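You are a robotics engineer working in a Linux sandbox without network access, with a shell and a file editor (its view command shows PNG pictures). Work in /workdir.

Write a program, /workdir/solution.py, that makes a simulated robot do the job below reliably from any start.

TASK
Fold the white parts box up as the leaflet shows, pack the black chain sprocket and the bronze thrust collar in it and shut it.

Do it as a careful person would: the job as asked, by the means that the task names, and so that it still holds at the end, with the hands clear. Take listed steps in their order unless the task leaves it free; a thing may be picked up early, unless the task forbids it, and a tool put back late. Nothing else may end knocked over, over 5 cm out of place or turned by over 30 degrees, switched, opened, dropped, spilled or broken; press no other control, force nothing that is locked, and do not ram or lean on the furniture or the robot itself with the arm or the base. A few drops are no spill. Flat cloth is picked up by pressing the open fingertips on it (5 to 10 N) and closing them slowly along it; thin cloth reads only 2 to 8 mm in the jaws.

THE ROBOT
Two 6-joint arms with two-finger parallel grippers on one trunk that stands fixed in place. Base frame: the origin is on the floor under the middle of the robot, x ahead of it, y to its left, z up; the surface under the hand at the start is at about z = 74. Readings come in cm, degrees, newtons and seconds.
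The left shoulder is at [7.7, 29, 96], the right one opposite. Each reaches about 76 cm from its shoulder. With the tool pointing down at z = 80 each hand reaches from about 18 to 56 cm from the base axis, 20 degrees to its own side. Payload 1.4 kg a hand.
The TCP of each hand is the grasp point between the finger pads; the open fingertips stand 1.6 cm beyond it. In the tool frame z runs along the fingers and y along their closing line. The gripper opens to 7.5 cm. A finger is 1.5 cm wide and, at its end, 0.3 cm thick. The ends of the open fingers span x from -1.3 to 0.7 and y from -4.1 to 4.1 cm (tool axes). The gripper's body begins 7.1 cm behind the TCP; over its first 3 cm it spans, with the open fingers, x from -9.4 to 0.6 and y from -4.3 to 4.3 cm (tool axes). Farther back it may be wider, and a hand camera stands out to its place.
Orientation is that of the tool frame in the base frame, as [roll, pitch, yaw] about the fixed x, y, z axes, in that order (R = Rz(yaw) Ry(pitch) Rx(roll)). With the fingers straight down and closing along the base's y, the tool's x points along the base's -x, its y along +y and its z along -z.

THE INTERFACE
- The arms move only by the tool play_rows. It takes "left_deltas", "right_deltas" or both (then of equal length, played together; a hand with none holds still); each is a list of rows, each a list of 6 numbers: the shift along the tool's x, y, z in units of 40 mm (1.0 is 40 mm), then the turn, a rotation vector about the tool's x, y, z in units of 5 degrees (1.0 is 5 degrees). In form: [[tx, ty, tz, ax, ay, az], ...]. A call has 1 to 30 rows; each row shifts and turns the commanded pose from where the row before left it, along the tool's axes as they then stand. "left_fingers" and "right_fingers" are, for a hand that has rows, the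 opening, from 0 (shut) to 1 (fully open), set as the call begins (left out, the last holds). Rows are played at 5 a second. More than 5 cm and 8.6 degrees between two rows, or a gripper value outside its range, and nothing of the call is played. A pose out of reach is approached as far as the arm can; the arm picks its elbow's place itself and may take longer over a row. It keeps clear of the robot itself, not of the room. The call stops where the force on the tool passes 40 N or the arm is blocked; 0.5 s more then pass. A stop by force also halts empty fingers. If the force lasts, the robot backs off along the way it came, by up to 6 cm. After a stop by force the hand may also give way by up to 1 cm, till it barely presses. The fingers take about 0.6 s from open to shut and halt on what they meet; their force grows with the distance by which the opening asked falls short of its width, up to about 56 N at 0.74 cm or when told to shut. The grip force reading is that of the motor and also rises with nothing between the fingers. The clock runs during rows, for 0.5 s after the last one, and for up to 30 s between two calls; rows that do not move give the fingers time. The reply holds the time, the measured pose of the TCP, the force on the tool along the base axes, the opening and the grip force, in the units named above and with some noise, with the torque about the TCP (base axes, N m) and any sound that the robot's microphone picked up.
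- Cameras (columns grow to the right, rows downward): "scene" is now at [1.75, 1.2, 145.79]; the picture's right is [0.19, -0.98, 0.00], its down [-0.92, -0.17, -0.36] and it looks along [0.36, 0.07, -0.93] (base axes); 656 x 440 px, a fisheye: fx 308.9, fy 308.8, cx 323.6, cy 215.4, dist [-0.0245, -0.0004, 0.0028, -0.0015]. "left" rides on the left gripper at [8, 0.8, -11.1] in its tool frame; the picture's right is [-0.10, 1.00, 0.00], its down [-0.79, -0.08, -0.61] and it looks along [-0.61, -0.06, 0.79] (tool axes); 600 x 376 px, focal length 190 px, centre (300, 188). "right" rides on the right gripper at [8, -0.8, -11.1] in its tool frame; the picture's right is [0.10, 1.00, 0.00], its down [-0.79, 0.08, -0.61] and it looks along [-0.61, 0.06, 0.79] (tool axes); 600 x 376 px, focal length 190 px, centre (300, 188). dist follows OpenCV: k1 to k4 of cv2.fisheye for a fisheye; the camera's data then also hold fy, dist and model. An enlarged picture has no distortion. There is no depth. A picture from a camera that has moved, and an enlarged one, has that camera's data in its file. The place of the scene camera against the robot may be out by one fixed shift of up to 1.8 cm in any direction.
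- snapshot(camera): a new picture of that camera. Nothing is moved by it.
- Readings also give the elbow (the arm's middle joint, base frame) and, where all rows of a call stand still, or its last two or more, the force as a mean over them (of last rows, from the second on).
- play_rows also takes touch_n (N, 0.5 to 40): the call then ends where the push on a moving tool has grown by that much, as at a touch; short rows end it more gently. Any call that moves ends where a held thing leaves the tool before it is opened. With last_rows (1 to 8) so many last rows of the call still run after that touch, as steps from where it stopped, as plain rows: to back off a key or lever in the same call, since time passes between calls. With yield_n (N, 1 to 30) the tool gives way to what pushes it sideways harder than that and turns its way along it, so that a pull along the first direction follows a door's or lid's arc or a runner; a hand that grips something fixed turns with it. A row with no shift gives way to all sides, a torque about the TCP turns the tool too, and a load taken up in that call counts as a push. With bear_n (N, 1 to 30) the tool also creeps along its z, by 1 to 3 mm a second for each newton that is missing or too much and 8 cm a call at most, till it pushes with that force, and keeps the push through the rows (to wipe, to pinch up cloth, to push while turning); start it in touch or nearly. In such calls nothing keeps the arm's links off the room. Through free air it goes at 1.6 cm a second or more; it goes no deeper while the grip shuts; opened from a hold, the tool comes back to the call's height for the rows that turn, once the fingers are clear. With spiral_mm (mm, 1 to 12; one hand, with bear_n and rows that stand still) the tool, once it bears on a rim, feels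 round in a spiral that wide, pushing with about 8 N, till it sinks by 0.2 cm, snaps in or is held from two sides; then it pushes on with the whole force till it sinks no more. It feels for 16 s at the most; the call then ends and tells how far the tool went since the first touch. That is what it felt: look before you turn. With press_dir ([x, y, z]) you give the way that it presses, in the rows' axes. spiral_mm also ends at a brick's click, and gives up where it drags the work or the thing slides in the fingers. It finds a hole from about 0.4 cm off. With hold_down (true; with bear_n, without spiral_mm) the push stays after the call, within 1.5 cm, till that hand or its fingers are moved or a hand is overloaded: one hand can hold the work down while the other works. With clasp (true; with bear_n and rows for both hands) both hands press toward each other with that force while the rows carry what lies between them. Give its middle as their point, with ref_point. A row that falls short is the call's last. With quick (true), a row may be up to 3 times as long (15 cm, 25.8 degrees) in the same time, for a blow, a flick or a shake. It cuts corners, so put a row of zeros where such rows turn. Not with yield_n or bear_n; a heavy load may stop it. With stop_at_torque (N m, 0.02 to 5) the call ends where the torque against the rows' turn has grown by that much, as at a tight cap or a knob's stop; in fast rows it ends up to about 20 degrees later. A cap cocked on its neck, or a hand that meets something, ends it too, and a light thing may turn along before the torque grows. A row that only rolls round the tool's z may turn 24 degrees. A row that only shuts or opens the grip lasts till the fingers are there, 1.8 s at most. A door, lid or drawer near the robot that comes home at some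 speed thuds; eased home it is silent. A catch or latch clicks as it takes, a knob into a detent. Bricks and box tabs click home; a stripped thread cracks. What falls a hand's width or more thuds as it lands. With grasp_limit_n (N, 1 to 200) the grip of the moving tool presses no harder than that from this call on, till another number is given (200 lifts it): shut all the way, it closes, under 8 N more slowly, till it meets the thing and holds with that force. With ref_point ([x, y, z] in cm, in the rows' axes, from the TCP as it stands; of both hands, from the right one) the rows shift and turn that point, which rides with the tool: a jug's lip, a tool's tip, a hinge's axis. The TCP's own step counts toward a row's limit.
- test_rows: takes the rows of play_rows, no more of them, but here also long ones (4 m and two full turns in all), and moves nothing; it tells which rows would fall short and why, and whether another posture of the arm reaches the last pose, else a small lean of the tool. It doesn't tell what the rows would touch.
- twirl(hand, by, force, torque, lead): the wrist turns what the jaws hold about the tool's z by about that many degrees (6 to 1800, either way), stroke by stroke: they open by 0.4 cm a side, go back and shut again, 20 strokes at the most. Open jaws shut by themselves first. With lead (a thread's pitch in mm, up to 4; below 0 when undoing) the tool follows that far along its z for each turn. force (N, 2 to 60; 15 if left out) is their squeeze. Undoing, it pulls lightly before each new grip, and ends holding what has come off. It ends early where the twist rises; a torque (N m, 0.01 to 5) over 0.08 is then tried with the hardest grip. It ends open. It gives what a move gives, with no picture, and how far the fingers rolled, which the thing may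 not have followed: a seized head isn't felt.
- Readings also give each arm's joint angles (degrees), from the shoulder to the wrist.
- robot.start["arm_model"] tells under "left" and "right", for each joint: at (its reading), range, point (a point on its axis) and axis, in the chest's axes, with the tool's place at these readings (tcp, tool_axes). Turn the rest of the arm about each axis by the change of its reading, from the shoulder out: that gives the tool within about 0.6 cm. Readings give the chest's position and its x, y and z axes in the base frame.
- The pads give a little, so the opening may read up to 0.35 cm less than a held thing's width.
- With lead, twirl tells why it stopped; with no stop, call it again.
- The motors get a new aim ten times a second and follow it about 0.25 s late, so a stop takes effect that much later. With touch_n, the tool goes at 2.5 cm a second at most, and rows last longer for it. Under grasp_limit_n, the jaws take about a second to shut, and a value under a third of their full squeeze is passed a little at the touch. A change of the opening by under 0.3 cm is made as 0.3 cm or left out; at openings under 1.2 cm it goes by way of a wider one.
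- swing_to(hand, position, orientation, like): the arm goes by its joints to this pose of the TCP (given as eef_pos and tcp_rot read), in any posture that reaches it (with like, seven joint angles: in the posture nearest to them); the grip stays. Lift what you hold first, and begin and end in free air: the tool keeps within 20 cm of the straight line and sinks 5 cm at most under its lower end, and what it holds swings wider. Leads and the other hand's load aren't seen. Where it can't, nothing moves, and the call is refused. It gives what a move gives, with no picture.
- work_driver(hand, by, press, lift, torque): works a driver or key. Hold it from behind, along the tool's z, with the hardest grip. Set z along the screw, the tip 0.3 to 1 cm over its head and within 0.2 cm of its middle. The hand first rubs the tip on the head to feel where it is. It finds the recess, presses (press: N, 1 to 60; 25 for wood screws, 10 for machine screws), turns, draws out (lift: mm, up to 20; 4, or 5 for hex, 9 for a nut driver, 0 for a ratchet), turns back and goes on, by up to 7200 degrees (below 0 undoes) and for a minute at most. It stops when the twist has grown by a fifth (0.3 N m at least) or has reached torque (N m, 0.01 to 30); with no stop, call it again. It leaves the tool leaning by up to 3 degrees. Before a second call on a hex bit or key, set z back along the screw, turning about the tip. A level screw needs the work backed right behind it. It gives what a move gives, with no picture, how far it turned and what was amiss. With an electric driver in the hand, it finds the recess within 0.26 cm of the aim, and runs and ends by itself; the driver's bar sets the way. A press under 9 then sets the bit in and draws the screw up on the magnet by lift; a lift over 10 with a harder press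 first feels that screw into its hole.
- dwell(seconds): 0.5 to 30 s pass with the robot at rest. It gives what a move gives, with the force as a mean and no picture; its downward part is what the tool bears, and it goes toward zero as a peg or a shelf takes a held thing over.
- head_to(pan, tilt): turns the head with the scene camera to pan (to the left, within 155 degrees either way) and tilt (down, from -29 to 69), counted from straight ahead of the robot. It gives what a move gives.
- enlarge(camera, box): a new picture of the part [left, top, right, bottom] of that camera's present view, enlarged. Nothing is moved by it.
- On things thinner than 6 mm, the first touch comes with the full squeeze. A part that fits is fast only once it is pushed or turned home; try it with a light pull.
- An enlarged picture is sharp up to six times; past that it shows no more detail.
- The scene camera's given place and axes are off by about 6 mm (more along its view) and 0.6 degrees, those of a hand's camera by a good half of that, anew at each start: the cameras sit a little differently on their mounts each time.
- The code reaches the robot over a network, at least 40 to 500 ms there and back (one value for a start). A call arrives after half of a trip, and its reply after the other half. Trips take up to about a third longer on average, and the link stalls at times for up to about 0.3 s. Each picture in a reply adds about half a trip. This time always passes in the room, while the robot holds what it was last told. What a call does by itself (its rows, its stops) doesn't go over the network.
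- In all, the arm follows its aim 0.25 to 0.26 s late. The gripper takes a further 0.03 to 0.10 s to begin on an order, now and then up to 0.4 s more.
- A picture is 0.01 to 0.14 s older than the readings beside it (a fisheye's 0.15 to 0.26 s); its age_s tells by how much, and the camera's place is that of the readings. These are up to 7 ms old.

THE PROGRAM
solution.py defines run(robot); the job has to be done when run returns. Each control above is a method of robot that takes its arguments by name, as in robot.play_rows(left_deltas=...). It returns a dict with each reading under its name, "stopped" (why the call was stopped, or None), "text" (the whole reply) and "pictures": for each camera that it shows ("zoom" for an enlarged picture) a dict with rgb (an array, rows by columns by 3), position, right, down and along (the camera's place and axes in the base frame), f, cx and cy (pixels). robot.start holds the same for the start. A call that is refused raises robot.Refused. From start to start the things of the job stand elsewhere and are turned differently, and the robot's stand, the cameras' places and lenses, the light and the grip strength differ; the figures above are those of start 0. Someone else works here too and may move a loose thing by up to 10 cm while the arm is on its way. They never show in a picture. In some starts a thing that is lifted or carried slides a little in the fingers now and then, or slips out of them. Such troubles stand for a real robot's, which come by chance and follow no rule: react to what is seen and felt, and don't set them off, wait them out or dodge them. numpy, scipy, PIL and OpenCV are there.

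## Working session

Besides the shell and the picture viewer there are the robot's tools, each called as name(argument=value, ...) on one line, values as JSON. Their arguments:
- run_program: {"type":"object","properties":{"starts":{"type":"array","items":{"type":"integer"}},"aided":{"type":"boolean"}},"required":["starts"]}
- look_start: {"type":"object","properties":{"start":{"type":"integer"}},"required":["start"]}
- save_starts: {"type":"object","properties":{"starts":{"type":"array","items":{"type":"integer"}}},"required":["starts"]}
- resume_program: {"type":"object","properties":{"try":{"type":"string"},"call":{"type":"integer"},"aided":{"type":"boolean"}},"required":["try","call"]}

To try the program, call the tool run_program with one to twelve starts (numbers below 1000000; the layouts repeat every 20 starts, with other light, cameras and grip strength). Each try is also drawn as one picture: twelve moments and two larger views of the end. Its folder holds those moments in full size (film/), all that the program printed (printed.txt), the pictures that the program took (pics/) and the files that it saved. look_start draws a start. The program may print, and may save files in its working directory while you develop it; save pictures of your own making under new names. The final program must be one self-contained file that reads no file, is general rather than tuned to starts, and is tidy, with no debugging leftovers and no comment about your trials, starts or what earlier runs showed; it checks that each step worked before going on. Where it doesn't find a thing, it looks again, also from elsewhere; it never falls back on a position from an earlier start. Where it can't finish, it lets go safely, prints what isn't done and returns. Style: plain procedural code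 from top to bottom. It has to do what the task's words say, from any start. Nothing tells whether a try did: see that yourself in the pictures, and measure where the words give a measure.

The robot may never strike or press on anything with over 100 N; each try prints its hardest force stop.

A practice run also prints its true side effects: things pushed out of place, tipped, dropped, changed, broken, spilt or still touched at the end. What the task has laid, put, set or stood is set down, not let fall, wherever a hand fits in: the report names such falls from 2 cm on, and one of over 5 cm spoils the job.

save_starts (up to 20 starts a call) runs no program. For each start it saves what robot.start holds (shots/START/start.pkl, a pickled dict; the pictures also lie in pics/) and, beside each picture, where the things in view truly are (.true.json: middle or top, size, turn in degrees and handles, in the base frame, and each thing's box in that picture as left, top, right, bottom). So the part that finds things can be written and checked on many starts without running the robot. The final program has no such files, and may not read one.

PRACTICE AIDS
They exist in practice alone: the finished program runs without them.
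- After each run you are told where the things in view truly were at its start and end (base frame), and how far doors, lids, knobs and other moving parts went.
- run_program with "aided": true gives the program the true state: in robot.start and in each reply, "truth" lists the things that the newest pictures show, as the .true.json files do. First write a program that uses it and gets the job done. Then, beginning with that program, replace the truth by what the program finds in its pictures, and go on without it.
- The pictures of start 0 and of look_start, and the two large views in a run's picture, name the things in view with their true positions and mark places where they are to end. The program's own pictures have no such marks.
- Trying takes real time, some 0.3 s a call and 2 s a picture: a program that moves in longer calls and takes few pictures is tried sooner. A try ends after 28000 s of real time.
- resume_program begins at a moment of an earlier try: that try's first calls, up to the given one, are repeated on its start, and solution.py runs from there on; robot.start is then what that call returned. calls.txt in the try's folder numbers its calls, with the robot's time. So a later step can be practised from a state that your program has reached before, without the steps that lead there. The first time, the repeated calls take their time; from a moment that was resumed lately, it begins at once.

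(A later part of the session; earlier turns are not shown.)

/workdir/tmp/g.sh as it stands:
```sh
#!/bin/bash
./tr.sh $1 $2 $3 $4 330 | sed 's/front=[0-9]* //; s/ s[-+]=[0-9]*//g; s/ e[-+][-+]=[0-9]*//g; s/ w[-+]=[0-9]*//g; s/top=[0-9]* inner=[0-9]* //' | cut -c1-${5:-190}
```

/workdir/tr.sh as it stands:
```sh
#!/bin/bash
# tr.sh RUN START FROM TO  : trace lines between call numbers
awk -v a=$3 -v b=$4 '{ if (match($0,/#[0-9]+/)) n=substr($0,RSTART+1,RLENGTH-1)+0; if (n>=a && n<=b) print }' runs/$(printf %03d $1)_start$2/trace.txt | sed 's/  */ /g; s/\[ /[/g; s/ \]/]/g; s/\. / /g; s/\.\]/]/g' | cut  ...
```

```bash
cd /workdir && bash tmp/g.sh 84 29 0 400 200 | grep -v "^ >>" | sed -n 18,120p
```

```text
 look 8 #23 r ok=True 65/0.93 dpose [-2 0.1] 0.3 {} 0.2s B[32.4, 17.6, 74.1],30,0
#24 park:3 r [-32.8 -45.8 23.7] d [-0.1 -0.1 0.2] F [3 -1 1] op 7.50 g 0 B[32.4, 17.6, 74.1],30,0
room 18.0 -34.5 [62.5 39 74] 22.5 [-0.22 -0.98 0] [array([59.74, -4.59]), array([48.23, -4.26])] [[61.4, -4.3], [49.8, -3.9]]
mount [-0.37 0.02 0.68] [-0.01 0.06 -0.12] [0.04 -1.31 1.05 3.39 0.69 0.54]
mount [-0.17 -0.17 0.26] [-0.02 0.03 -0.13] [-0.86 -0.4 -0.19 4.84 -1.48 -0.12]
#25 travel:9 r [10.8 -36.7 8] d [0.2 0.2 0] F [-8 2 0] op 7.50 g 0 B[32.4, 17.6, 74.1],30,0
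#27 take:12 r [11.8 -34.1 5.5] d [0.1 0.2 0.4] F [-11 -0 -0] op 7.50 g 0 tip [57.7 -5.6 79.8] est [[59.4, -5.2], [48.2, -4.3]] bla[61.4, -4.3, 74.8]t0 bro[49.8, -3.9, 74.8]t0
#29 take:12 r [13.1 -33.5 2.5] d [0.2 -0.2 0.5] F [-10 1 1] op 7.50 g 0 tip [58.8 -4.6 76.9] est [[58.9, -4.6], [48.2, -4.3]] bla[61.4, -4.3, 74.8]t0 bro[49.8, -3.9, 74.8]t0
#30 steer:2 r [13.8 -33.6 0.7] d [0 -0.2 0.3] F [-11 0 1] op 7.50 g 0 tip [59.2 -4.4 74.9] est [[58.9, -4.6], [48.2, -4.3]] bla[61.4, -4.3, 74.8]t0 bro[49.8, -3.9, 74.8]t0
#31 steer:6 r [13.8 -33.5 0.5] d [0.1 -0.3 0.5] F [-10 -0 1] op 7.50 g 0 tip [59.3 -4.4 74.9] est [[58.9, -4.6], [48.2, -4.3]] bla[61.4, -4.3, 74.8]t0 bro[49.8, -3.9, 74.8]t0
#33 play:11 r [13.8 -33.5 0.5] d [1.1 -0.1 0.3] F [9 -2 4] op 0.00 g 15 B[32.4, 17.6, 74.1],30,0
#33 take:16 r [13.8 -33.5 0.5] d [1.1 -0.1 0.3] F [9 -2 4] op 0.00 g 15 tip [60.1 -3.7 74.7] est [[58.9, -4.6], [48.2, -4.3]] bla[61.5, -4.3, 74.8]t0 bro[49.8, -3.9, 74.8]t0
#34 take:18 r [13.8 -33.5 0.5] d [1.3 -0.1 0.6] F [5 -2 2] op 0.68 g 0 tip [60.3 -3.7 75] est [[58.9, -4.6], [48.2, -4.3]] bla[61.5, -4.3, 74.8]t0 bro[49.8, -3.9, 74.8]t0
#35 take:21 r [13.8 -33.5 0] d [1.2 -0.1 0.9] F [8 -1 8] op 0.68 g 0 tip [60.2 -3.7 74.7] est [[58.9, -4.6], [48.2, -4.3]] bla[61.5, -4.2, 74.8]t0 bro[49.8, -3.9, 74.8]t0
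#36 take:23 r [13.8 -33.5 0] d [0.9 -0 0.6] F [-8 -0 6] op 0.00 g 1 tip [59.8 -3.9 74.4] est [[58.9, -4.6], [48.2, -4.3]] bla[61.5, -4.3, 74.8]t0 bro[49.8, -3.9, 74.8]t0
#37 take:23 r [13.8 -33.5 0] d [0.9 -0 0.6] F [-7 -0 5] op 0.00 g 2 tip [59.8 -3.9 74.4] est [[58.9, -4.6], [48.2, -4.3]] bla[61.5, -4.3, 74.8]t0 bro[49.8, -3.9, 74.8]t0
#38 convey:4 r [13.8 -33.5 1.7] d [0.4 0 1.5] F [-7 -1 -0] op 0.00 g 2 tip [59.5 -4 77.3] est [[58.9, -4.6], [48.2, -4.3]] bla[61.2, -4.4, 74.8]t0 bro[49.8, -3.9, 74.8]t0
PRINT #38 the part isn't in the fingers; trying again
#40 let_go:10 r [13.7 -33.5 1.7] d [0.4 0 1.6] F [-6 0 -1] op 2.50 g 0 B[32.4, 17.6, 74.1],30,0
#41 let_go:11 r [12.1 -33.3 5.3] d [0.2 0.1 0.2] F [9 0 -0] op 2.50 g 0 B[32.4, 17.6, 74.1],30,0
#42 rise:5 r [12 -33.3 9] d [0.4 0 0.2] F [-1 -0 -2] op 2.50 g 0 B[32.4, 17.6, 74.1],30,0
#43 park:3 r [-31.4 -43.6 23.8] d [-0.1 0.2 -0] F [2 1 2] op 2.50 g 0 B[32.4, 17.6, 74.1],30,0
== 81 #44 let_go B[32.4, 17.6, 74.1],30,0
 look 9 #46 s ok=True 203/0.93 dpose [-1.9 0.1] 0.3 {} 0.2s B[32.4, 17.6, 74.1],30,0
#49 travel:9 r [10.3 -33.2 8] d [-0.1 -0 0.1] F [-8 -0 -1] op 7.46 g 0 B[32.4, 17.6, 74.1],30,0
#51 take:12 r [11.3 -33.5 5.5] d [0.1 -0 0.5] F [-8 2 1] op 7.46 g 0 tip [57.4 -5.7 79.9] est [[58.7, -4.9], [47.4, -4.0]] bla[61.2, -4.4, 74.8]t0 bro[49.8, -3.9, 74.8]t0
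#53 take:12 r [12.6 -33.7 2.5] d [0.9 -0.1 0.7] F [-10 2 0] op 7.46 g 0 tip [59.2 -4.9 77.1] est [[58.6, -4.9], [47.4, -4.0]] bla[61.2, -4.4, 74.8]t0 bro[49.8, -3.9, 74.8]t0
#54 steer:2 r [13.3 -33.7 0.7] d [0.1 -0.1 0.5] F [-11 1 0] op 7.46 g 0 tip [59.2 -5 75.1] est [[58.6, -4.9], [47.4, -4.0]] bla[61.2, -4.4, 74.8]t0 bro[49.8, -3.9, 74.8]t0
#55 steer:6 r [13.3 -33.7 0.4] d [-0.2 -0.1 -0.3] F [1 -0 0] op 7.46 g 0 tip [58.7 -5 74.1] est [[58.6, -4.9], [47.4, -4.0]] bla[61.2, -4.4, 74.8]t0 bro[49.8, -3.9, 74.8]t0
#57 play:11 r [13.3 -33.7 0.4] d [-0 -0.1 -0.2] F [4 0 3] op 1.07 g 0 B[32.4, 17.6, 74.1],30,0
#57 take:16 r [13.3 -33.7 0.4] d [-0 -0.1 -0.2] F [4 0 3] op 1.07 g 0 tip [58.9 -4.9 74.1] est [[58.6, -4.9], [47.4, -4.0]] bla[62.5, -4.1, 74.8]t0 bro[49.8, -3.9, 74.8]t0
#58 take:18 r [13.3 -33.7 0.4] d [-0 -0.1 -0.4] F [4 -1 1] op 3.60 g 0 tip [59 -4.9 74] est [[58.6, -4.9], [47.4, -4.0]] bla[62.6, -4.1, 74.8]t0 bro[49.8, -3.9, 74.8]t0
#59 take:21 r [13.3 -33.7 -0.1] d [-0.2 -0.1 -0.3] F [-1 -0 5] op 3.59 g 0 tip [58.7 -5 73.5] est [[58.6, -4.9], [47.4, -4.0]] bla[62.6, -4.1, 74.8]t0 bro[49.8, -3.9, 74.8]t0
#60 take:23 r [13.3 -33.7 -0.1] d [-0.4 -0.1 -0.1] F [-7 1 6] op 0.00 g 9 tip [58.6 -5.1 73.7] est [[58.6, -4.9], [47.4, -4.0]] bla[62.7, -4.0, 74.8]t0 bro[49.8, -3.9, 74.8]t0
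#61 take:23 r [13.3 -33.7 -0.1] d [-0.4 -0.1 -0.1] F [-8 1 6] op 0.00 g 9 tip [58.6 -5.1 73.7] est [[58.6, -4.9], [47.4, -4.0]] bla[62.7, -4.0, 74.8]t0 bro[49.8, -3.9, 74.8]t0
#62 convey:4 r [13.3 -33.7 1.6] d [-0 -0.2 0] F [2 -1 -2] op 0.00 g 10 tip [59 -4.9 75.8] est [[58.6, -4.9], [47.4, -4.0]] bla[62.7, -4.0, 74.8]t0 bro[49.8, -3.9, 74.8]t0
PRINT #62 the part isn't in the fingers; trying again
#64 let_go:10 r [13.2 -33.7 1.6] d [-0.4 -0.1 -0.4] F [-1 0 -2] op 2.50 g 0 B[32.4, 17.6, 74.1],30,0
#65 let_go:11 r [11.5 -33.6 5.2] d [-0.7 -0.1 -0.9] F [8 -1 -1] op 2.50 g 0 B[32.4, 17.6, 74.1],30,0
#66 rise:5 r [11.5 -33.6 9] d [0.5 -0.3 -0.2] F [-2 1 -1] op 2.50 g 0 B[32.4, 17.6, 74.1],30,0
#67 park:3 r [-31.5 -43.6 23.8] d [-0.1 -0.2 -0.2] F [0 -1 1] op 2.50 g 0 B[32.4, 17.6, 74.1],30,0
== 118 #68 let_go B[32.4, 17.6, 74.1],30,0
 look 10 #70 s ok=True 203/0.93 dpose [-1.9 0.1] 0.3 {} 0.2s B[32.4, 17.6, 74.1],30,0
#73 travel:9 r [10.8 -37.1 8] d [-0.3 0 -0] F [-7 1 0] op 7.50 g 0 B[32.4, 17.6, 74.1],30,0
#75 take:12 r [12.3 -36.7 5.5] d [0 -0 0.6] F [-8 2 1] op 7.50 g 0 tip [59.5 -7.8 79.9] est [[60.6, -5.1], [47.4, -4.0]] bla[62.7, -4.0, 74.8]t0 bro[49.8, -3.9, 74.8]t0
#77 take:12 r [14.3 -35 2.5] d [0.3 -0 0.6] F [-9 1 0] op 7.50 g 0 tip [60.6 -5.1 77] est [[60.6, -4.9], [47.4, -4.0]] bla[62.7, -4.0, 74.8]t0 bro[49.8, -3.9, 74.8]t0
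#78 steer:2 r [15.3 -34.2 0.5] d [0.2 0 0.5] F [-8 1 2] op 7.50 g 0 tip [61 -3.9 75] est [[60.6, -4.9], [47.4, -4.0]] bla[62.7, -4.0, 74.8]t0 bro[49.8, -3.9, 74.8]t0
#79 steer:6 r [15.2 -34.2 0.2] d [-0.1 -0 -0.2] F [-2 1 1] op 7.50 g 0 tip [60.7 -4.3 73.9] est [[60.6, -4.9], [47.4, -4.0]] bla[62.7, -4.0, 74.8]t0 bro[49.8, -3.9, 74.8]t0
#81 play:11 r [15.2 -34.2 0.2] d [0.2 -0.1 0.1] F [-5 0 2] op 0.00 g 19 B[32.4, 17.6, 74.1],30,0
#81 take:16 r [15.2 -34.2 0.2] d [0.2 -0.1 0.1] F [-5 0 2] op 0.00 g 19 tip [61 -4.2 74.1] est [[60.6, -4.9], [47.4, -4.0]] bla[63.7, -2.5, 74.8]t0 bro[49.8, -3.9, 74.8]t0
#82 take:18 r [15.2 -34.2 0.2] d [0.2 -0.1 0.1] F [-4 0 2] op 3.60 g 0 tip [61 -4.2 74.1] est [[60.6, -4.9], [47.4, -4.0]] bla[63.7, -2.4, 74.8]t0 bro[49.8, -3.9, 74.8]t0
#83 take:21 r [15.2 -34.2 -0.3] d [-0.1 0 -0] F [1 -1 6] op 3.60 g 0 tip [60.7 -4.3 73.5] est [[60.6, -4.9], [47.4, -4.0]] bla[63.7, -2.4, 74.8]t0 bro[49.8, -3.9, 74.8]t0
#84 take:23 r [15.2 -34.2 -0.3] d [0 -0.3 -0] F [0 -0 6] op 0.00 g 14 tip [60.9 -4.4 73.5] est [[60.6, -4.9], [47.4, -4.0]] bla[63.8, -2.0, 74.8]t0 bro[49.8, -3.9, 74.8]t0
#85 take:23 r [15.2 -34.2 -0.3] d [0 -0.3 -0] F [1 -0 7] op 0.00 g 14 tip [60.9 -4.4 73.5] est [[60.6, -4.9], [47.4, -4.0]] bla[63.8, -2.0, 74.8]t0 bro[49.8, -3.9, 74.8]t0
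#86 convey:4 r [15.2 -34.2 1.4] d [-0.1 -0.2 -0.3] F [4 -1 -2] op 0.00 g 14 tip [60.9 -4.4 75.2] est [[60.6, -4.9], [47.4, -4.0]] bla[63.8, -2.0, 74.8]t0 bro[49.8, -3.9, 74.8]t0
PRINT #86 the part isn't in the fingers; trying again
#88 let_go:10 r [15.2 -34.2 1.4] d [0 -0.2 -0.1] F [5 -1 -2] op 2.50 g 0 B[32.4, 17.6, 74.1],30,0
#89 let_go:11 r [13.2 -35.8 4.5] d [-1.1 0.2 -1.4] F [9 -2 -2] op 2.50 g 0 B[32.4, 17.6, 74.1],30,0
#90 rise:5 r [13.1 -35.8 9] d [0.1 -0.2 -0.4] F [1 0 -2] op 2.50 g 0 B[32.4, 17.6, 74.1],30,0
#91 park:3 r [-33 -46.7 23.6] d [0 -0.1 -0.2] F [-2 3 -2] op 2.50 g 0 B[32.4, 17.6, 74.1],30,0
== 156 #92 let_go B[32.4, 17.6, 74.1],30,0
 look 11 #94 s ok=True 203/0.93 dpose [-1.9 0.1] 0.3 {} 0.2s B[32.4, 17.6, 74.1],30,0
#97 travel:9 r [3.7 -27.3 8] d [0.5 0.3 -0.5] F [-4 -1 -0] op 7.48 g 0 B[32.4, 17.6, 74.1],30,0
#99 take:12 r [4.3 -27.5 5.5] d [0.2 0 0.1] F [-9 -1 -0] op 7.48 g 0 tip [48.4 -4 79.6] est [[61.3, -2.0], [48.1, -3.9]] bla[63.8, -2.0, 74.8]t0 bro[49.8, -3.9, 74.8]t0
#101 take:12 r [4.4 -27.7 2.5] d [0.1 0.1 0.1] F [-1 1 2] op 7.48 g 0 tip [48.3 -4.1 76.5] est [[61.3, -2.0], [48.2, -4.0]] bla[63.8, -2.0, 74.8]t0 bro[49.8, -3.9, 74.8]t0
#102 steer:2 r [4.4 -27.7 1] d [0.2 0.1 0.3] F [2 1 2] op 7.48 g 0 tip [48.4 -4.1 75.2] est [[61.3, -2.0], [48.2, -4.0]] bla[63.8, -2.0, 74.8]t0 bro[49.8, -3.9, 74.8]t0
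#103 steer:6 r [4.3 -27.7 0.8] d [0.1 -0.1 -0.1] F [6 1 -0] op 7.48 g 0 tip [48.3 -4.2 74.7] est [[61.3, -2.0], [48.2, -4.0]] bla[63.8, -2.0, 74.8]t0 bro[49.8, -3.9, 74.8]t0
#104 take:16 r [4.3 -27.7 0.8] d [0.1 -0.1 -0.1] F [10 2 2] op 3.13 g 15 tip [48.4 -4.3 74.7] est [[61.3, -2.0], [48.2, -4.0]] bla[63.8, -2.0, 74.8]t0 bro[50.1, -3.9, 74.8]t0
#105 take:18 r [4.3 -27.7 0.8] d [0.1 -0.2 -0.1] F [-1 0 0] op 3.83 g 0 tip [48.4 -4.3 74.7] est [[61.3, -2.0], [48.2, -4.0]] bla[63.8, -2.0, 74.8]t0 bro[50.1, -3.9, 74.8]t0
#106 take:21 r [4.3 -27.7 0.3] d [-0.2 -0.2 -0.3] F [2 1 5] op 3.81 g 0 tip [48.1 -4.4 73.8] est [[61.3, -2.0], [48.2, -4.0]] bla[63.8, -2.0, 74.8]t0 bro[50.1, -3.9, 74.8]t0
#107 take:23 r [4.3 -27.7 0.3] d [-0.1 -0.2 -0.4] F [-9 0 4] op 3.13 g 10 tip [48.1 -4.5 73.8] est [[61.3, -2.0], [48.2, -4.0]] bla[63.8, -2.0, 74.8]t0 bro[50.0, -3.9, 74.8]t0
#108 take:23 r [4.3 -27.7 0.3] d [-0 -0.2 -0.3] F [2 1 6] op 3.09 g 49 tip [48.2 -4.4 73.8] est [[61.3, -2.0], [48.2, -4.0]] bla[63.8, -2.0, 74.8]t0 bro[50.0, -3.9, 74.8]t0
#109 convey:4 r [4.3 -27.7 2] d [-0.1 -0.2 -0.5] F [-0 -0 -3] op 3.09 g 49 tip [48.3 -4.4 75.6] est [[61.3, -2.0], [48.2, -4.0]] bla[63.8, -2.0, 74.8]t0 bro[50.1, -3.9, 76.2]t0
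#110 convey:4 r [4.4 -27.7 2.7] d [-0.4 -0.3 -0.8] F [-2 -1 -3] op 3.09 g 50 tip [48 -4.4 76.1] est [[61.3, -2.0], [48.2, -4.0]] bla[63.8, -2.0, 74.8]t0 bro[49.9, -4.0, 76.6]t1
#111 convey:4 r [-20.3 -41.7 2.7] d [-0.3 -0.2 -0.3] F [4 0 -3] op 3.09 g 49 tip [33.8 -28.9 76.5] est [[61.3, -2.0], [48.2, -4.0]] bla[63.8, -2.0, 74.8]t0 bro[35.9, -28.3, 76.5]t1
#112 convey:4 r [-20.3 -41.7 2.2] d [-0.3 -0.2 -0.1] F [-1 0 0] op 3.09 g 49 tip [33.7 -28.9 76.1] est [[61.3, -2.0], [48.2, -4.0]] bla[63.8, -2.0, 74.8]t0 bro[35.9, -28.3, 76.3]t1
#113 steer:2 r [-20.3 -41.7 1.8] d [-0.2 -0.2 -0.1] F [-0 1 1] op 3.09 g 49 tip [33.9 -28.9 75.7] est [[61.3, -2.0], [48.2, -4.0]] bla[63.8, -2.0, 74.8]t0 bro[36.0, -28.3, 75.9]t0
#114 steer:6 r [-20.1 -41.5 1.9] d [-0.3 -0.1 -0.1] F [-4 -0 -0] op 3.09 g 49 tip [33.8 -28.5 75.7] est [[61.3, -2.0], [48.2, -4.0]] bla[63.8, -2.0, 74.8]t0 bro[36.0, -28.1, 75.9]t0
#115 convey:4 r [-20.1 -41.5 1.4] d [-0.3 -0.1 -0.2] F [-0 -2 0] op 3.09 g 50 tip [33.8 -28.5 75.2] est [[61.3, -2.0], [48.2, -4.0]] bla[63.8, -2.0, 74.8]t0 bro[35.9, -28.1, 75.4]t0
#116 convey:4 r [-20.1 -41.5 1] d [-0.2 -0.2 -0.1] F [-0 -0 1] op 3.09 g 49 tip [33.9 -28.5 74.8] est [[61.3, -2.0], [48.2, -4.0]] bla[63.8, -2.0, 74.8]t0 bro[36.0, -28.1, 75.1]t0
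#117 convey:4 r [-20.1 -41.5 0.5] d [-0.2 -0.1 0.1] F [-1 -1 5] op 3.09 g 49 tip [33.8 -28.5 74.5] est [[61.3, -2.0], [48.2, -4.0]] bla[63.8, -2.0, 74.8]t0 bro[36.0, -28.1, 74.8]t0
#118 convey:4 r [-20.1 -41.5 0.1] d [-0.2 -0.2 0.5] F [-2 -0 7] op 3.09 g 49 tip [33.8 -28.5 74.5] est [[61.3, -2.0], [48.2, -4.0]] bla[63.8, -2.0, 74.8]t0 bro[36.0, -28.1, 74.8]t0
#119 set_down:9 r [-20.1 -41.5 0.1] d [-0.3 -0.1 0.5] F [-1 1 8] op 4.28 g 0 tip [33.7 -28.5 74.5] est [[61.3, -2.0], [48.2, -4.0]] bla[63.8, -2.0, 74.8]t0 bro[36.3, -28.2, 74.8]t0
#120 set_down:11 r [-20.1 -41.5 8.6] d [-0.2 -0 0.1] F [-1 -1 -3] op 4.28 g 0 tip [33.9 -28.4 82.7] est [[61.3, -2.0], [48.2, -4.0]] bla[63.8, -2.0, 74.8]t0 bro[36.3, -28.2, 74.8]t0
#121 travel:9 r [12.4 -32.3 8] d [0.2 -0.3 0.6] F [-7 0 1] op 7.50 g 0 B[32.4, 17.6, 74.1],30,0
#123 take:12 r [13.6 -32.6 5.5] d [0.4 -0.3 0.6] F [-8 2 1] op 7.50 g 0 tip [59.3 -3.9 80] est [[60.9, -2.5], [34.0, -28.5]] bla[63.8, -2.0, 74.8]t0 bro[36.3, -28.2, 74.8]t0
#125 take:12 r [15.5 -32.8 2.5] d [0.2 -0.3 0.5] F [-9 1 1] op 7.50 g 0 tip [60.8 -3.2 76.9] est [[60.8, -2.6], [34.0, -28.5]] bla[63.8, -2.0, 74.8]t0 bro[36.3, -28.2, 74.8]t0
#126 steer:2 r [16.6 -32.9 0.6] d [0.2 -0.4 0.7] F [-10 1 1] op 7.50 g 0 tip [61.8 -2.8 75.1] est [[60.8, -2.6], [34.0, -28.5]] bla[63.8, -2.0, 74.8]t0 bro[36.3, -28.2, 74.8]t0
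#127 steer:6 r [16.5 -32.6 0.2] d [0.1 -0.6 0.6] F [0 -1 2] op 7.50 g 0 tip [61.5 -2.4 74.6] est [[60.8, -2.6], [34.0, -28.5]] bla[63.8, -2.0, 74.8]t0 bro[36.3, -28.2, 74.8]t0
#128 take:16 r [16.5 -32.6 0.2] d [0.2 -0.4 0.3] F [2 -1 3] op 2.72 g 13 tip [61.5 -2.3 74.4] est [[60.8, -2.6], [34.0, -28.5]] bla[63.9, -2.3, 74.8]t0 bro[36.3, -28.2, 74.8]t0
#129 take:18 r [16.5 -32.6 0.2] d [0.2 -0.4 0.2] F [3 -0 2] op 3.62 g 0 tip [61.4 -2.3 74.3] est [[60.8, -2.6], [34.0, -28.5]] bla[63.9, -2.3, 74.8]t0 bro[36.3, -28.2, 74.8]t0
#130 take:21 r [16.5 -32.6 -0.3] d [0 -0.4 0.4] F [0 -1 7] op 3.60 g 0 tip [61.2 -2.3 73.9] est [[60.8, -2.6], [34.0, -28.5]] bla[63.9, -2.3, 74.8]t0 bro[36.3, -28.2, 74.8]t0
#131 take:23 r [16.5 -32.6 -0.3] d [0.1 -0.2 0.4] F [-2 -1 7] op 2.70 g 12 tip [61.2 -2.2 73.9] est [[60.8, -2.6], [34.0, -28.5]] bla[63.9, -2.1, 74.8]t0 bro[36.3, -28.2, 74.8]t0
#132 take:23 r [16.5 -32.6 -0.3] d [0.1 -0.2 0.4] F [-2 -1 7] op 2.64 g 50 tip [61.2 -2.2 73.9] est [[60.8, -2.6], [34.0, -28.5]] bla[63.9, -2.1, 74.8]t0 bro[36.3, -28.2, 74.8]t0
#133 convey:4 r [16.5 -32.6 1.4] d [-0.4 -0.2 -1] F [-1 -1 -3] op 2.64 g 49 tip [60.9 -2.4 74.5] est [[60.8, -2.6], [34.0, -28.5]] bla[63.5, -2.3, 74.8]t0 bro[36.3, -28.2, 74.8]t0
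#134 convey:4 r [15.9 -32.8 2.7] d [-1.3 0.1 -2] F [7 -1 -4] op 2.64 g 49 tip [59.7 -3.4 74.8] est [[60.8, -2.6], [34.0, -28.5]] bla[62.2, -2.9, 75.0]t2 bro[36.3, -28.2, 74.8]t0
#135 convey:4 r [-2.9 -43.7 2.7] d [-0.9 0.3 -1.1] F [4 -1 -4] op 2.64 g 50 tip [49.1 -21.8 75.6] est [[60.8, -2.6], [34.0, -28.5]] bla[51.8, -21.5, 75.4]t2 bro[36.3, -28.2, 74.8]t0
#136 convey:4 r [-2.9 -43.7 2.2] d [-0.6 0.2 -0.6] F [1 -0 1] op 2.64 g 50 tip [49.4 -21.7 75.5] est [[60.8, -2.6], [34.0, -28.5]] bla[52.1, -21.4, 75.5]t3 bro[36.3, -28.2, 74.8]t0
#137 steer:2 r [-2.9 -43.7 1.8] d [-0.6 0.1 -0.5] F [-1 1 2] op 2.64 g 50 tip [49.3 -21.8 75.3] est [[60.8, -2.6], [34.0, -28.5]] bla[52.1, -21.4, 75.2]t3 bro[36.3, -28.2, 74.8]t0
#138 steer:6 r [-2.5 -43.8 2.1] d [-0.6 0.2 -0.4] F [-5 2 1] op 2.64 g 49 tip [49.7 -21.4 75.6] est [[60.8, -2.6], [34.0, -28.5]] bla[52.5, -21.4, 75.6]t3 bro[36.3, -28.2, 74.8]t0
#139 convey:4 r [-2.5 -43.8 1.6] d [-0.6 0.1 -0.3] F [-1 1 1] op 2.64 g 49 tip [49.8 -21.4 75.2] est [[60.8, -2.6], [34.0, -28.5]] bla[52.6, -21.3, 75.3]t3 bro[36.3, -28.2, 74.8]t0
#140 convey:4 r [-2.5 -43.8 1.2] d [-0.7 0.2 -0.2] F [-2 1 2] op 2.64 g 50 tip [49.6 -21.4 74.9] est [[60.8, -2.6], [34.0, -28.5]] bla[52.4, -21.4, 74.9]t2 bro[36.3, -28.2, 74.8]t0
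#141 convey:4 r [-2.5 -43.8 0.7] d [-0.4 0.1 0.1] F [-2 1 4] op 2.64 g 49 tip [49.8 -21.4 74.7] est [[60.8, -2.6], [34.0, -28.5]] bla[52.6, -21.3, 74.8]t1 bro[36.3, -28.2, 74.8]t0
```

```bash
cd /workdir && export OMP_NUM_THREADS=1; cat tmp/v9.py | head -40; diff <(grep -n "gain = " src_082/d_vision.py) <(grep -n "gain = " src/d_vision.py); grep -h "^mount" runs/08[234]_start29/trace.txt runs/08[234]_start28/trace.txt runs/08[34]_start22/trace.txt; ls runs | grep "^082"| tr '\n' ' '
```

```text
# fingertip detections in the calibration pictures
import sys,json,pickle,glob,time
src=''.join(open(f).read() for f in sorted(glob.glob('src/[a-y]_*.py')))
exec(compile(src,'SRC','exec')); exec(open('dev/dbg0.py').read())
rows=[]
for a in sys.argv[1:]:
    r,s=a.split(':'); S.arms,LOG,S.table_edge=pickle.load(open(f'runs/{int(r):03d}_start{s}/log.pkl','rb')); ims=[]; txt=[]
    for v,x0,c0,cr,xt,ro in [l for l in LOG if l[0].name!='scene'][:8]:
        start_estimate(0,0,0); arm=S.arms[v.name]; _,_,p,R=forward(arm,link_angles(arm,*v.arms[arm.hand][:2],S.x))
        for side in (-1,1):
            e=project(v,*camera_pose(v,S.x)[:2],p+R@(APEX*[1,side,1]+[0,side*v.arms[arm.hand][2]/2,0])); f=fingertip_pixel(v,e); c=np.round(e).astype(int)-16
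            im=cv2.resize(v.rgb[c[1]:c[1]+36,c[0]:c[0]+33,::-1],None,fx=3,fy=3,interpolation=cv2.INTER_CUBIC)
            if f is not None: cv2.circle(im,tuple(((f-c+.5)*3).astype(int).tolist()),2,(0,0,255),-1)
            ims.append(im); txt.append('--' if f is None else '%.1f,%.1f'%tuple(f-e))
    print(a,' '.join(txt)); rows.append(np.hstack(ims))
cv2.imwrite('tmp/a.png',np.vstack(rows))
1c1
< 207:            gain = S.cov @ J.T @ np.linalg.inv(J @ S.cov @ J.T + 0.4 ** 2 * np.eye(2))
---
> 211:            gain = S.cov @ J.T @ np.linalg.inv(J @ S.cov @ J.T + 1.1 ** 2 * np.eye(2))
mount [-0.44  0.05  0.71] [-0.06  0.14  0.  ] [-0.03 -1.46  1.11  3.46  0.62  0.5 ]
mount [-0.39  0.05  0.63] [ 0.12  0.25 -0.03] [-0.95 -1.35  0.42  4.92 -1.43 -0.17]
mount [-0.37  0.02  0.68] [-0.01  0.06 -0.12] [ 0.04 -1.31  1.05  3.39  0.69  0.54]
mount [-0.17 -0.17  0.26] [-0.02  0.03 -0.13] [-0.86 -0.4  -0.19  4.84 -1.48 -0.12]
mount [-0.25  0.06  0.26] [-0.03 -0.06 -0.16] [ 0.07 -1.14  0.43  2.15  1.88 -1.09]
mount [ 0.14  0.18 -0.26] [ 0.15 -0.07  0.25] [ 0.34 -0.95  0.09  1.66  0.43  1.04]
mount [-0.17  0.06  0.23] [-0.01 -0.12 -0.16] [ 0.12 -1.01  0.33  2.17  1.87 -0.97]
mount [ 0.19  0.16 -0.3 ] [ 0.12 -0.03  0.16] [ 0.35 -0.94  0.17  1.57  0.43  1.04]
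mount [-0.19  0.07  0.23] [-0.01 -0.13 -0.16] [ 0.12 -0.98  0.29  2.19  1.87 -1.01]
mount [ 0.18  0.15 -0.29] [ 0.13 -0.04  0.11] [ 0.31 -0.89  0.06  1.63  0.41  1.1 ]
mount [-0.09  0.39  0.09] [ 0.02  0.05 -0.19] [-0.79 -1.11 -0.35 -1.19 -1.44  1.61]
mount [-0.36 -0.09  0.36] [ 0.13 -0.13 -0.17] [-0.98 -1.07  0.1  -0.83 -0.88 -0.36]
mount [-0.06  0.37  0.08] [ 0.05  0.03 -0.21] [-0.82 -1.12 -0.28 -1.24 -1.43  1.63]
mount [-0.33 -0.08  0.31] [ 0.13 -0.12 -0.13] [-0.94 -0.99  0.02 -0.81 -0.85 -0.44]
082_start18 082_start19 082_start20 082_start21 082_start22 082_start24 082_start26 082_start28 082_start29 082_start30 082_start33 082_start35 
```

```bash
cd /workdir && bash tmp/g.sh 84 29 143 400 200 | grep -v "^ >>" | sed 's/ B\[/ [/; s/, 74\.[0-9]\]//' | awk '!/park:|rise:|let_go:/' | cut -c1-150; grep -n "side\|==" runs/084_start29/trace.txt | grep "==" | cut -c1-140
```

```text
#143 set_down:9 r [-2.5 -43.8 0.3] d [0 0.1 0.5] F [-2 0 6] op 3.84 g 0 tip [50.3 -21.2 74.7] est [[60.8, -2.6], [34.0, -28.5]] bla[53.0, -21.3t0 bro[
#144 set_down:11 r [-8.1 -41.8 8.8] d [0.3 0.1 0.1] F [4 -3 -1] op 3.84 g 0 tip [44.6 -22.2 82.9] est [[60.8, -2.6], [34.0, -28.5]] bla[53.0, -21.3t0 
parts [array([50 , -21.5]), array([34 , -28.5])]
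== 233 #144 CHECKPOINT 0 [32.4, 17.6,30,0
#146 travel:9 l [-0 0 9] d [-0.1 0.1 -0.2] F [1 -1 2] op 7.50 g 0 [32.4, 17.6,30,0
 look 12 #147 l ok=True 82/0.94 dpose [-2 0.1] 0.3 {} 0.2s [32.4, 17.6,30,0
#148 touch_down:2 l [-0 0 1.3] d [-0.2 0.2 -0.2] F [0 -0 2] op 7.50 g 0 [32.4, 17.6,30,0
#149 touch_down:3 l [-0 0 0.3] d [-0.3 0.3 0.1] F [-1 -0 13] op 7.50 g 0 [32.4, 17.6,30,0
#150 drag:6 l [-0 0 0.3] d [0.1 -0.5 -0] F [-6 5 10] op 7.50 g 0 [38.9, 17.6,35,0
#151 drag:7 l [-0 0 0.3] d [0.1 -0.4 -0] F [-3 2 9] op 7.50 g 0 [38.9, 17.6,35,0
#152 drag:8 l [-0 0 0.6] d [0 -0.2 0] F [-1 0 -2] op 7.50 g 0 [38.9, 17.6,35,0
== 248 #152 drag [36.5 18 0.5] [38.9, 17.6,35,0
#153 station:26 l [-0 0 9] d [-0.3 -0.1 -0.1] F [0 -0 -3] op 7.50 g 0 [38.9, 17.6,35,0
 look 13 #154 l ok=True 126/1.00 dpose [-2.1 0.1] -0.3 {} 0.4s [38.9, 17.6,35,0
#155 travel:9 l [-0 -15.5 10.1] d [-0.1 -0 0.3] F [-2 8 -0] op 7.50 g 0 [38.9, 17.6,35,0
 look 14 #156 l ok=True 108/0.95 dpose [-2.1 0.1] -0.3 {} 0.2s [38.9, 17.6,35,0
#157 pin:3 l [-0 -16.3 1.1] d [-0.1 -0.1 0.4] F [0 -1 2] op 7.50 g 0 [38.9, 17.6,35,0
#158 pin:4 l [-0 -16.3 -0.2] d [-0.3 0.2 0.4] F [0 0 9] op 7.46 g 0 [38.9, 17.6,35,0
#159 pin:5 l [-0 -16.3 0.1] d [-0.7 0.5 -0.4] F [3 -1 18] op 7.50 g 0 [38.9, 17.6,35,0
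#160 pick_up:6 l [-0 -15.8 0.2] d [-0.8 -0.4 -0.5] F [-0 -7 21] op 5.12 g 20 inner=2 [38.8, 17.8,34,0
#161 pick_up:10 l [-0 -15.8 0.5] d [-0.9 -0.2 -0.5] F [0 -6 18] op 5.03 g 16 inner=8 [38.8, 17.8,34,0
#162 pick_up:10 l [-0 -15 1.8] d [-0.6 0.2 0.6] F [1 3 7] op 4.85 g 9 [38.6, 18.3,34,0
#163 pick_up:12 l [-0 -15 1.8] d [-1.2 0.5 -0.4] F [-6 9 28] op 4.83 g 8 inner=46 [38.6, 18.4,33,0
#164 unpin:1 l [-0 -16 2.5] d [-0.7 -0.1 0.3] F [-1 2 5] op 7.46 g 0 inner=17 [38.6, 18.4,33,0
#165 unpin:2 l [-0 -16.6 5.3] d [-0.5 0.4 -1.4] F [-1 6 1] op 7.50 g 0 inner=18 [38.4, 18.6,33,0
== 277 #165 pick_up inner l 1.2 inner=18 [38.4, 18.6,33,0
#167 travel:9 l [-0 -15.5 10.1] d [-0.3 0.3 -1.4] F [-2 7 -0] op 7.50 g 0 inner=18 [38.4, 18.6,33,0
 look 15 #169 l ok=True 118/0.99 dpose [-2 -0] 0.3 {} 1.0s inner=18 [38.4, 18.6,33,0
== 281 #169 CHECKPOINT 1 inner=18 [38.4, 18.6,33,0
#170 travel:9 l [9.4 0 10.1] d [-0 0.1 -0.3] F [5 -5 -1] op 7.50 g 0 inner=18 [38.4, 18.6,33,0
 look 16 #171 l ok=True 134/1.00 dpose [-2 0] 0.3 {} 0.2s inner=18 [38.4, 18.6,33,0
#172 pin:3 l [10.2 0 1.1] d [0.1 -0.1 0.2] F [-0 -1 1] op 7.50 g 0 inner=18 [38.4, 18.6,33,0
#173 pin:4 l [10.2 0 -0.2] d [-0.1 0.1 0.4] F [-1 -1 8] op 7.50 g 0 inner=18 [38.4, 18.6,33,0
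#174 pin:5 l [10.2 0 0.1] d [-0.1 0.1 -0.2] F [1 -3 18] op 7.50 g 0 inner=18 [38.4, 18.6,33,0
#175 pick_up:6 l [9.7 0 0.2] d [0.6 0.3 -0.4] F [7 -2 20] op 5.19 g 16 inner=18 [38.5, 18.6,33,0
#176 pick_up:10 l [9.8 0 0.5] d [0.5 0.3 -0.3] F [6 -2 19] op 5.19 g 15 inner=18 [38.4, 18.6,33,0
#177 pick_up:10 l [8.9 0 1.8] d [0 0.3 -0] F [1 -1 24] op 4.96 g 9 inner=18 [38.2, 18.4,33,0
#178 pick_up:12 l [8.9 0 1.8] d [0.2 0.2 0.3] F [-0 -3 18] op 4.96 g 10 inner=18 [38.2, 18.4,33,0
#179 unpin:1 l [9.9 0 2.5] d [0.4 0.3 0.4] F [1 0 2] op 7.43 g 0 inner=18 [38.2, 18.4,33,0
#180 unpin:2 l [10.4 0 5.3] d [0.3 0 0.3] F [-3 3 0] op 7.46 g 0 inner=18 [38.0, 18.3,33,0
== 308 #180 pick_up s+ l 1.2 inner=18 [38.0, 18.3,33,0
#182 travel:9 l [9.4 0 10.1] d [0.3 0.1 0.3] F [-5 4 -0] op 7.46 g 0 inner=18 [38.0, 18.3,33,0
 look 17 #183 l ok=True 138/0.97 dpose [-2.2 0.2] 0.0 {} 1.0s inner=18 [38.0, 18.3,33,0
#184 pin:3 l [10.2 0 1.2] d [0.3 0.1 0.3] F [1 -0 2] op 7.46 g 0 inner=18 [38.0, 18.3,33,0
#185 pin:4 l [10.2 0 -0.1] d [-0.1 0.3 0.3] F [1 -1 9] op 7.46 g 0 inner=18 [38.0, 18.3,33,0
#186 pin:5 l [10.2 0 0.2] d [-0.1 0.3 -0.2] F [4 -3 14] op 7.45 g 0 inner=18 [38.0, 18.3,33,0
#193 unpin:1 l [9.3 0 2.5] d [0.5 0.5 0.4] F [-1 1 2] op 7.46 g 0 inner=18 [37.4, 17.8,33,0
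#194 unpin:2 l [9.9 0 5.3] d [0.3 0.2 0.2] F [-3 3 0] op 7.50 g 0 inner=18 [37.2, 17.8,33,0
== 333 #194 prise s+ l 122 inner=18 [37.2, 17.8,33,0
#196 travel:9 l [9.4 0 10.1] d [0.3 0.1 0.4] F [-4 4 -0] op 7.50 g 0 inner=18 [37.2, 17.8,33,0
 look 18 #197 l ok=True 135/1.00 dpose [-2.1 0.2] -0.4 {} 0.5s inner=18 [37.2, 17.8,33,0
#198 pin:3 l [9.8 0 1.2] d [0.1 0.1 0.3] F [1 0 2] op 7.50 g 0 inner=18 [37.2, 17.8,33,0
#199 pin:4 l [9.8 0 -0.1] d [-0.2 0.5 0.3] F [0 1 8] op 7.50 g 0 inner=18 [37.2, 17.8,33,0
#200 pin:5 l [9.8 0 0.2] d [-0.2 0.5 -0.1] F [4 -3 14] op 7.46 g 0 inner=18 [37.2, 17.8,33,0
#207 unpin:1 l [8.5 0 2.5] d [0.3 0.6 0.5] F [-1 1 3] op 7.46 g 0 inner=18 [37.3, 17.8,33,0
#208 unpin:2 l [9.1 0 5.3] d [0.4 0.1 0.1] F [-3 3 1] op 7.50 g 0 inner=18 [37.2, 17.7,33,0
== 359 #208 prise s+ l 122 inner=18 [37.2, 17.7,33,0
#210 travel:9 l [9.4 0 10.1] d [0.3 0.3 0.2] F [-4 3 -0] op 7.50 g 0 inner=18 [37.2, 17.7,33,0
 look 19 #211 l ok=True 126/0.97 dpose [-2.2 0.2] -0.4 {} 0.7s inner=18 [37.2, 17.7,33,0
#212 pin:3 l [7.5 0 1.3] d [-0.1 0.2 0.1] F [0 0 1] op 7.50 g 0 inner=18 [37.2, 17.7,33,0
#213 pin:4 l [7.5 0 -0] d [-0.3 0.3 0.3] F [1 1 9] op 7.50 g 0 inner=18 [37.2, 17.7,33,0
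#214 pin:5 l [7.5 0 0.3] d [-0.3 0.3 0] F [4 -3 10] op 7.48 g 0 inner=18 [37.2, 17.7,33,0
#215 press_over:10 l [6.1 0 1] d [-0 0.3 0] F [5 -1 14] op 5.17 g 0 inner=18 [37.3, 17.7,33,0
#216 press_over:10 l [5 0 1.2] d [-0.1 0.3 0.1] F [3 -0 16] op 3.35 g 0 inner=18 [37.3, 17.7,33,0
#217 press_over:10 l [4.8 0 1.1] d [-0.1 0.3 0] F [2 -0 19] op 2.94 g 0 inner=18 [37.3, 17.7,33,0
#218 press_over:10 l [5 0 1.2] d [-0 0.3 0.1] F [-0 3 12] op 3.33 g 0 inner=18 [37.3, 17.7,33,0
#219 press_over:10 l [6.8 0 0.9] d [-0 0.3 -0.1] F [-0 2 15] op 6.58 g 0 inner=18 [37.3, 17.7,33,0
#220 press_over:11 l [6.9 0 6.3] d [0 0.2 -0.3] F [0 -0 -2] op 6.63 g 0 inner=18 [37.0, 17.6,32,0
== 382 #220 press_over s+ l 133.9 inner=18 [37.0, 17.6,32,0
#221 travel:9 l [9.4 0 10.1] d [0.3 0.3 0.1] F [-4 4 -0] op 7.50 g 0 inner=18 [37.0, 17.6,32,0
 look 20 #222 l ok=True 84/1.00 dpose [-2.2 0.3] 0.5 {} 0.8s inner=18 [37.0, 17.6,32,0
== 383 #222 CHECKPOINT 2 inner=18 [37.0, 17.6,32,0
#223 travel:9 l [8 0 9] d [-0.1 0.2 -0.2] F [4 -4 -0] op 7.50 g 0 inner=18 [37.0, 17.6,32,0
 look 21 #224 l ok=True 99/0.93 dpose [-2.1 0.2] 0.4 {} 0.2s inner=18 [37.0, 17.6,32,0
#225 carry:4 l [8 0 3.2] d [-0.1 0.2 0] F [-0 -1 3] op 7.50 g 0 inner=18 [37.0, 17.6,32,0
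#226 carry:5 l [8 0 3.2] d [-0.2 0.3 -0.2] F [-0 1 3] op 0.20 g 48 inner=18 [37.1, 17.7,33,0
#227 carry:9 l [8 0 3.2] d [0.1 0 0.3] F [-6 6 -0] op 0.20 g 48 inner=18 [37.6, 2.7,8,1
#228 carry:10 l [8 0 3.2] d [0.2 0 0.3] F [-4 4 1] op 4.01 g 0 inner=18 [37.6, 2.7,8,0
== 395 #228 carry [35 3 0.1] inner=18 [37.6, 2.7,8,0
#229 station:26 l [8 0 9] d [0.1 0.2 -0.3] F [-1 0 -3] op 4.01 g 0 inner=18 [37.6, 2.7,8,0
 look 22 #230 l ok=True 133/0.97 dpose [-2.1 -0] 0.2 {} 0.6s inner=18 [37.6, 2.7,8,0
#231 travel:9 l [-9.4 0 10.1] d [-0.4 0.1 -0.1] F [2 -4 -1] op 7.50 g 0 inner=18 [37.6, 2.7,8,0
 look 23 #232 l ok=True 139/0.99 dpose [-2.1 0] 0.2 {} 0.1s inner=18 [37.6, 2.7,8,0
#233 pin:3 l [-10 0 1.1] d [-0 0.1 0.2] F [1 0 2] op 7.50 g 0 inner=18 [37.6, 2.7,8,0
#234 pin:4 l [-10 0 -0.2] d [-0.2 0.2 0.8] F [2 -1 13] op 7.48 g 0 inner=18 [37.6, 2.7,8,0
#235 pin:5 l [-10 0 0.1] d [-0.3 0.2 0.4] F [2 1 15] op 7.46 g 0 inner=18 [37.6, 2.7,8,0
#236 pick_up:6 l [-9.9 0 0.1] d [-1 0.3 0.3] F [-5 2 14] op 5.13 g 9 inner=18 [37.5, 2.6,8,0
#237 pick_up:10 l [-9.8 0 0.5] d [-1.2 0.2 0.1] F [-5 1 20] op 5.13 g 9 inner=18 [37.5, 2.6,8,0
#238 pick_up:10 l [-8.9 0 1.9] d [-0.9 0.1 0.1] F [-6 3 16] op 5.03 g 10 inner=18 [37.5, 2.6,8,0
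#239 pick_up:12 l [-8.9 0 1.9] d [-0.8 0.1 0.2] F [-4 0 14] op 5.03 g 10 inner=18 [37.5, 2.7,8,0
#240 unpin:1 l [-9.9 0 2.5] d [-0.8 0.2 0.3] F [4 -4 4] op 7.46 g 0 inner=18 [37.6, 2.7,8,0
#241 unpin:2 l [-10.5 0 5.3] d [-0.3 0.2 -0.2] F [4 -5 -0] op 7.50 g 0 inner=18 [37.6, 2.7,8,0
== 421 #241 pick_up s- l 1.2 inner=18 [37.6, 2.7,8,0
#242 travel:9 l [-9.4 0 10.1] d [-0.1 0 -0] F [4 -4 0] op 7.50 g 0 inner=18 [37.6, 2.7,8,0
 look 24 #243 l ok=True 131/0.92 dpose [-2.2 0.1] -0.1 {} 1.1s inner=18 [37.6, 2.7,8,0
#244 pin:3 l [-10 0 1.2] d [-0.2 0.2 -0] F [-1 0 2] op 7.50 g 0 inner=18 [37.6, 2.7,8,0
#245 pin:4 l [-10 0 -0.1] d [-0.2 0.3 0.6] F [-2 1 11] op 7.50 g 0 inner=18 [37.6, 2.7,8,0
#246 pin:5 l [-10 0 0.2] d [-0.3 0.2 0.2] F [-1 -0 17] op 7.50 g 0 inner=18 [37.6, 2.7,8,0
PRINT #251 the left hand stopped short: stopped in row 1 (left hand): the force on the tool passed its limit at 40 N (the readings are from after the 
== 445 #257 let_go inner=18 [38.3, 2.9,8,0
 look 25 #259 s ok=True 300/0.94 dpose [-2.1 0.1] 0.3 {} 0.6s inner=18 [38.3, 2.9,8,0
#262 travel:9 l [-9.4 0 10.1] d [-0.3 -0.4 0.1] F [-2 5 0] op 7.24 g 0 inner=18 [38.3, 2.9,8,0
 look 26 #263 l ok=True 136/0.94 dpose [-2.1 0.1] 0.3 {} 0.3s inner=18 [38.3, 2.9,8,0
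#264 pin:3 l [-9.9 0 1.2] d [-0.1 -0.1 -0] F [-1 -0 2] op 7.24 g 0 inner=18 [38.3, 2.9,8,0
#265 pin:4 l [-9.9 0 -0.1] d [-0.1 0.1 0.5] F [-3 2 11] op 7.24 g 0 inner=18 [38.3, 2.9,8,0
#266 pin:5 l [-9.9 0 0.2] d [-0.2 0.1 0.2] F [-2 0 16] op 7.24 g 0 inner=18 [38.3, 2.9,8,0
#273 unpin:1 l [-10.3 0 2.5] d [0.2 -0.1 0.3] F [4 -4 4] op 7.45 g 0 inner=18 [38.8, 3.0,9,0
#274 unpin:2 l [-10.9 0 5.3] d [-0.3 0.1 -0.1] F [3 -4 -2] op 7.46 g 0 inner=18 [38.6, 3.2,8,0
== 476 #274 prise s- l 122 inner=18 [38.6, 3.2,8,0
#275 travel:9 l [-9.4 0 10.1] d [-0.3 0 0] F [3 -4 0] op 7.46 g 0 inner=18 [38.6, 3.2,8,0
 look 27 #276 l ok=True 141/0.98 dpose [-2.2 0.1] 0.4 {} 1.2s inner=18 [38.6, 3.2,8,0
#277 pin:3 l [-9.5 0 1.2] d [-0.1 0 0.1] F [-1 -2 2] op 7.46 g 0 inner=18 [38.6, 3.2,8,0
#278 pin:4 l [-9.5 0 -0.1] d [-0.2 0.2 0.5] F [-1 -2 11] op 7.46 g 0 inner=18 [38.6, 3.2,8,0
#279 pin:5 l [-9.5 0 0.2] d [-0.3 0.2 0.1] F [0 -2 16] op 7.46 g 0 inner=18 [38.6, 3.2,8,0
PRINT #284 the left hand stopped short: stopped in row 4 (left hand): the force on the tool passed its limit at 40 N (the readings are from after the 
== 502 #289 let_go inner=18 [41.6, 2.8,13,0
 look 28 #291 s ok=True 290/0.94 dpose [-2.2 0.1] -0.2 {} 0.6s inner=18 [41.6, 2.8,13,0
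PRINT #293 the box can't be brought within reach; trying again
== 509 #295 let_go inner=18 [41.6, 2.8,13,0
 look 29 #297 s ok=True 290/0.94 dpose [-2.2 0.1] -0.2 {} 0.5s inner=18 [41.6, 2.8,13,0
PRINT #299 the box can't be brought within reach; trying again
== 515 #301 let_go inner=18 [41.6, 2.8,13,0
 look 30 #303 s ok=True 294/0.95 dpose [-2.2 0.1] -0.2 {} 0.3s inner=18 [41.6, 2.8,13,0
PRINT #305 the box can't be brought within reach; trying again
== 522 #307 let_go inner=18 [41.6, 2.8,13,0
 look 31 #309 s ok=True 293/0.95 dpose [-2.2 0.1] -0.2 {} 0.4s inner=18 [41.6, 2.8,13,0
PRINT #311 FAILED the box can't be brought within reach
== 529 #313 let_go inner=18 [41.6, 2.8,13,0
== 530 #315 end inner=18 [41.6, 2.8,13,0
PRINT #315 530 #315 end inner=18 [41.6, 2.8,13,0
PRINT #315 real 599
41:== 81 #44 let_go   B[32.4, 17.6, 74.1],30,0
61:== 118 #68 let_go   B[32.4, 17.6, 74.1],30,0
81:== 156 #92 let_go   B[32.4, 17.6, 74.1],30,0
128:== 233 #144 CHECKPOINT 0  B[32.4, 17.6, 74.1],30,0
137:== 248 #152 drag [36.5 18.   0.5]  B[38.9, 17.6, 74.2],35,0
152:== 277 #165 pick_up inner l 1.2 inner=18 B[38.4, 18.6, 74.2],33,0
156:== 281 #169 CHECKPOINT 1 inner=18 B[38.4, 18.6, 74.2],33,0
168:== 308 #180 pick_up s+ l 1.2 inner=18 s+=22 B[38.0, 18.3, 74.2],33,0
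183:== 333 #194 prise s+ l 122 inner=18 s+=37 B[37.2, 17.8, 74.2],33,0
198:== 359 #208 prise s+ l 122 inner=18 s+=68 B[37.2, 17.7, 74.2],33,0
211:== 382 #220 press_over s+ l 133.9 inner=18 s+=78 B[37.0, 17.6, 74.2],32,0
214:== 383 #222 CHECKPOINT 2 inner=18 s+=78 B[37.0, 17.6, 74.2],32,0
221:== 395 #228 carry [35.   3.   0.1] inner=18 s+=78 B[37.6, 2.7, 74.2],8,0
235:== 421 #241 pick_up s- l 1.2 inner=18 s-=22 s+=77 B[37.6, 2.7, 74.2],8,0
252:== 445 #257 let_go  inner=18 s-=27 B[38.3, 2.9, 74.2],8,0
267:== 476 #274 prise s- l 122 inner=18 s-=39 s+=77 B[38.6, 3.2, 74.1],8,0
284:== 502 #289 let_go  inner=18 s-=58 B[41.6, 2.8, 74.2],13,0
287:== 509 #295 let_go  inner=18 s-=58 B[41.6, 2.8, 74.2],13,0
290:== 515 #301 let_go  inner=18 s-=58 B[41.6, 2.8, 74.2],13,0
293:== 522 #307 let_go  inner=18 s-=58 B[41.6, 2.8, 74.2],13,0
296:== 529 #313 let_go  inner=18 s-=58 B[41.6, 2.8, 74.2],13,0
297:== 530 #315 end inner=18 s-=58 B[41.6, 2.8, 74.2],13,0
```

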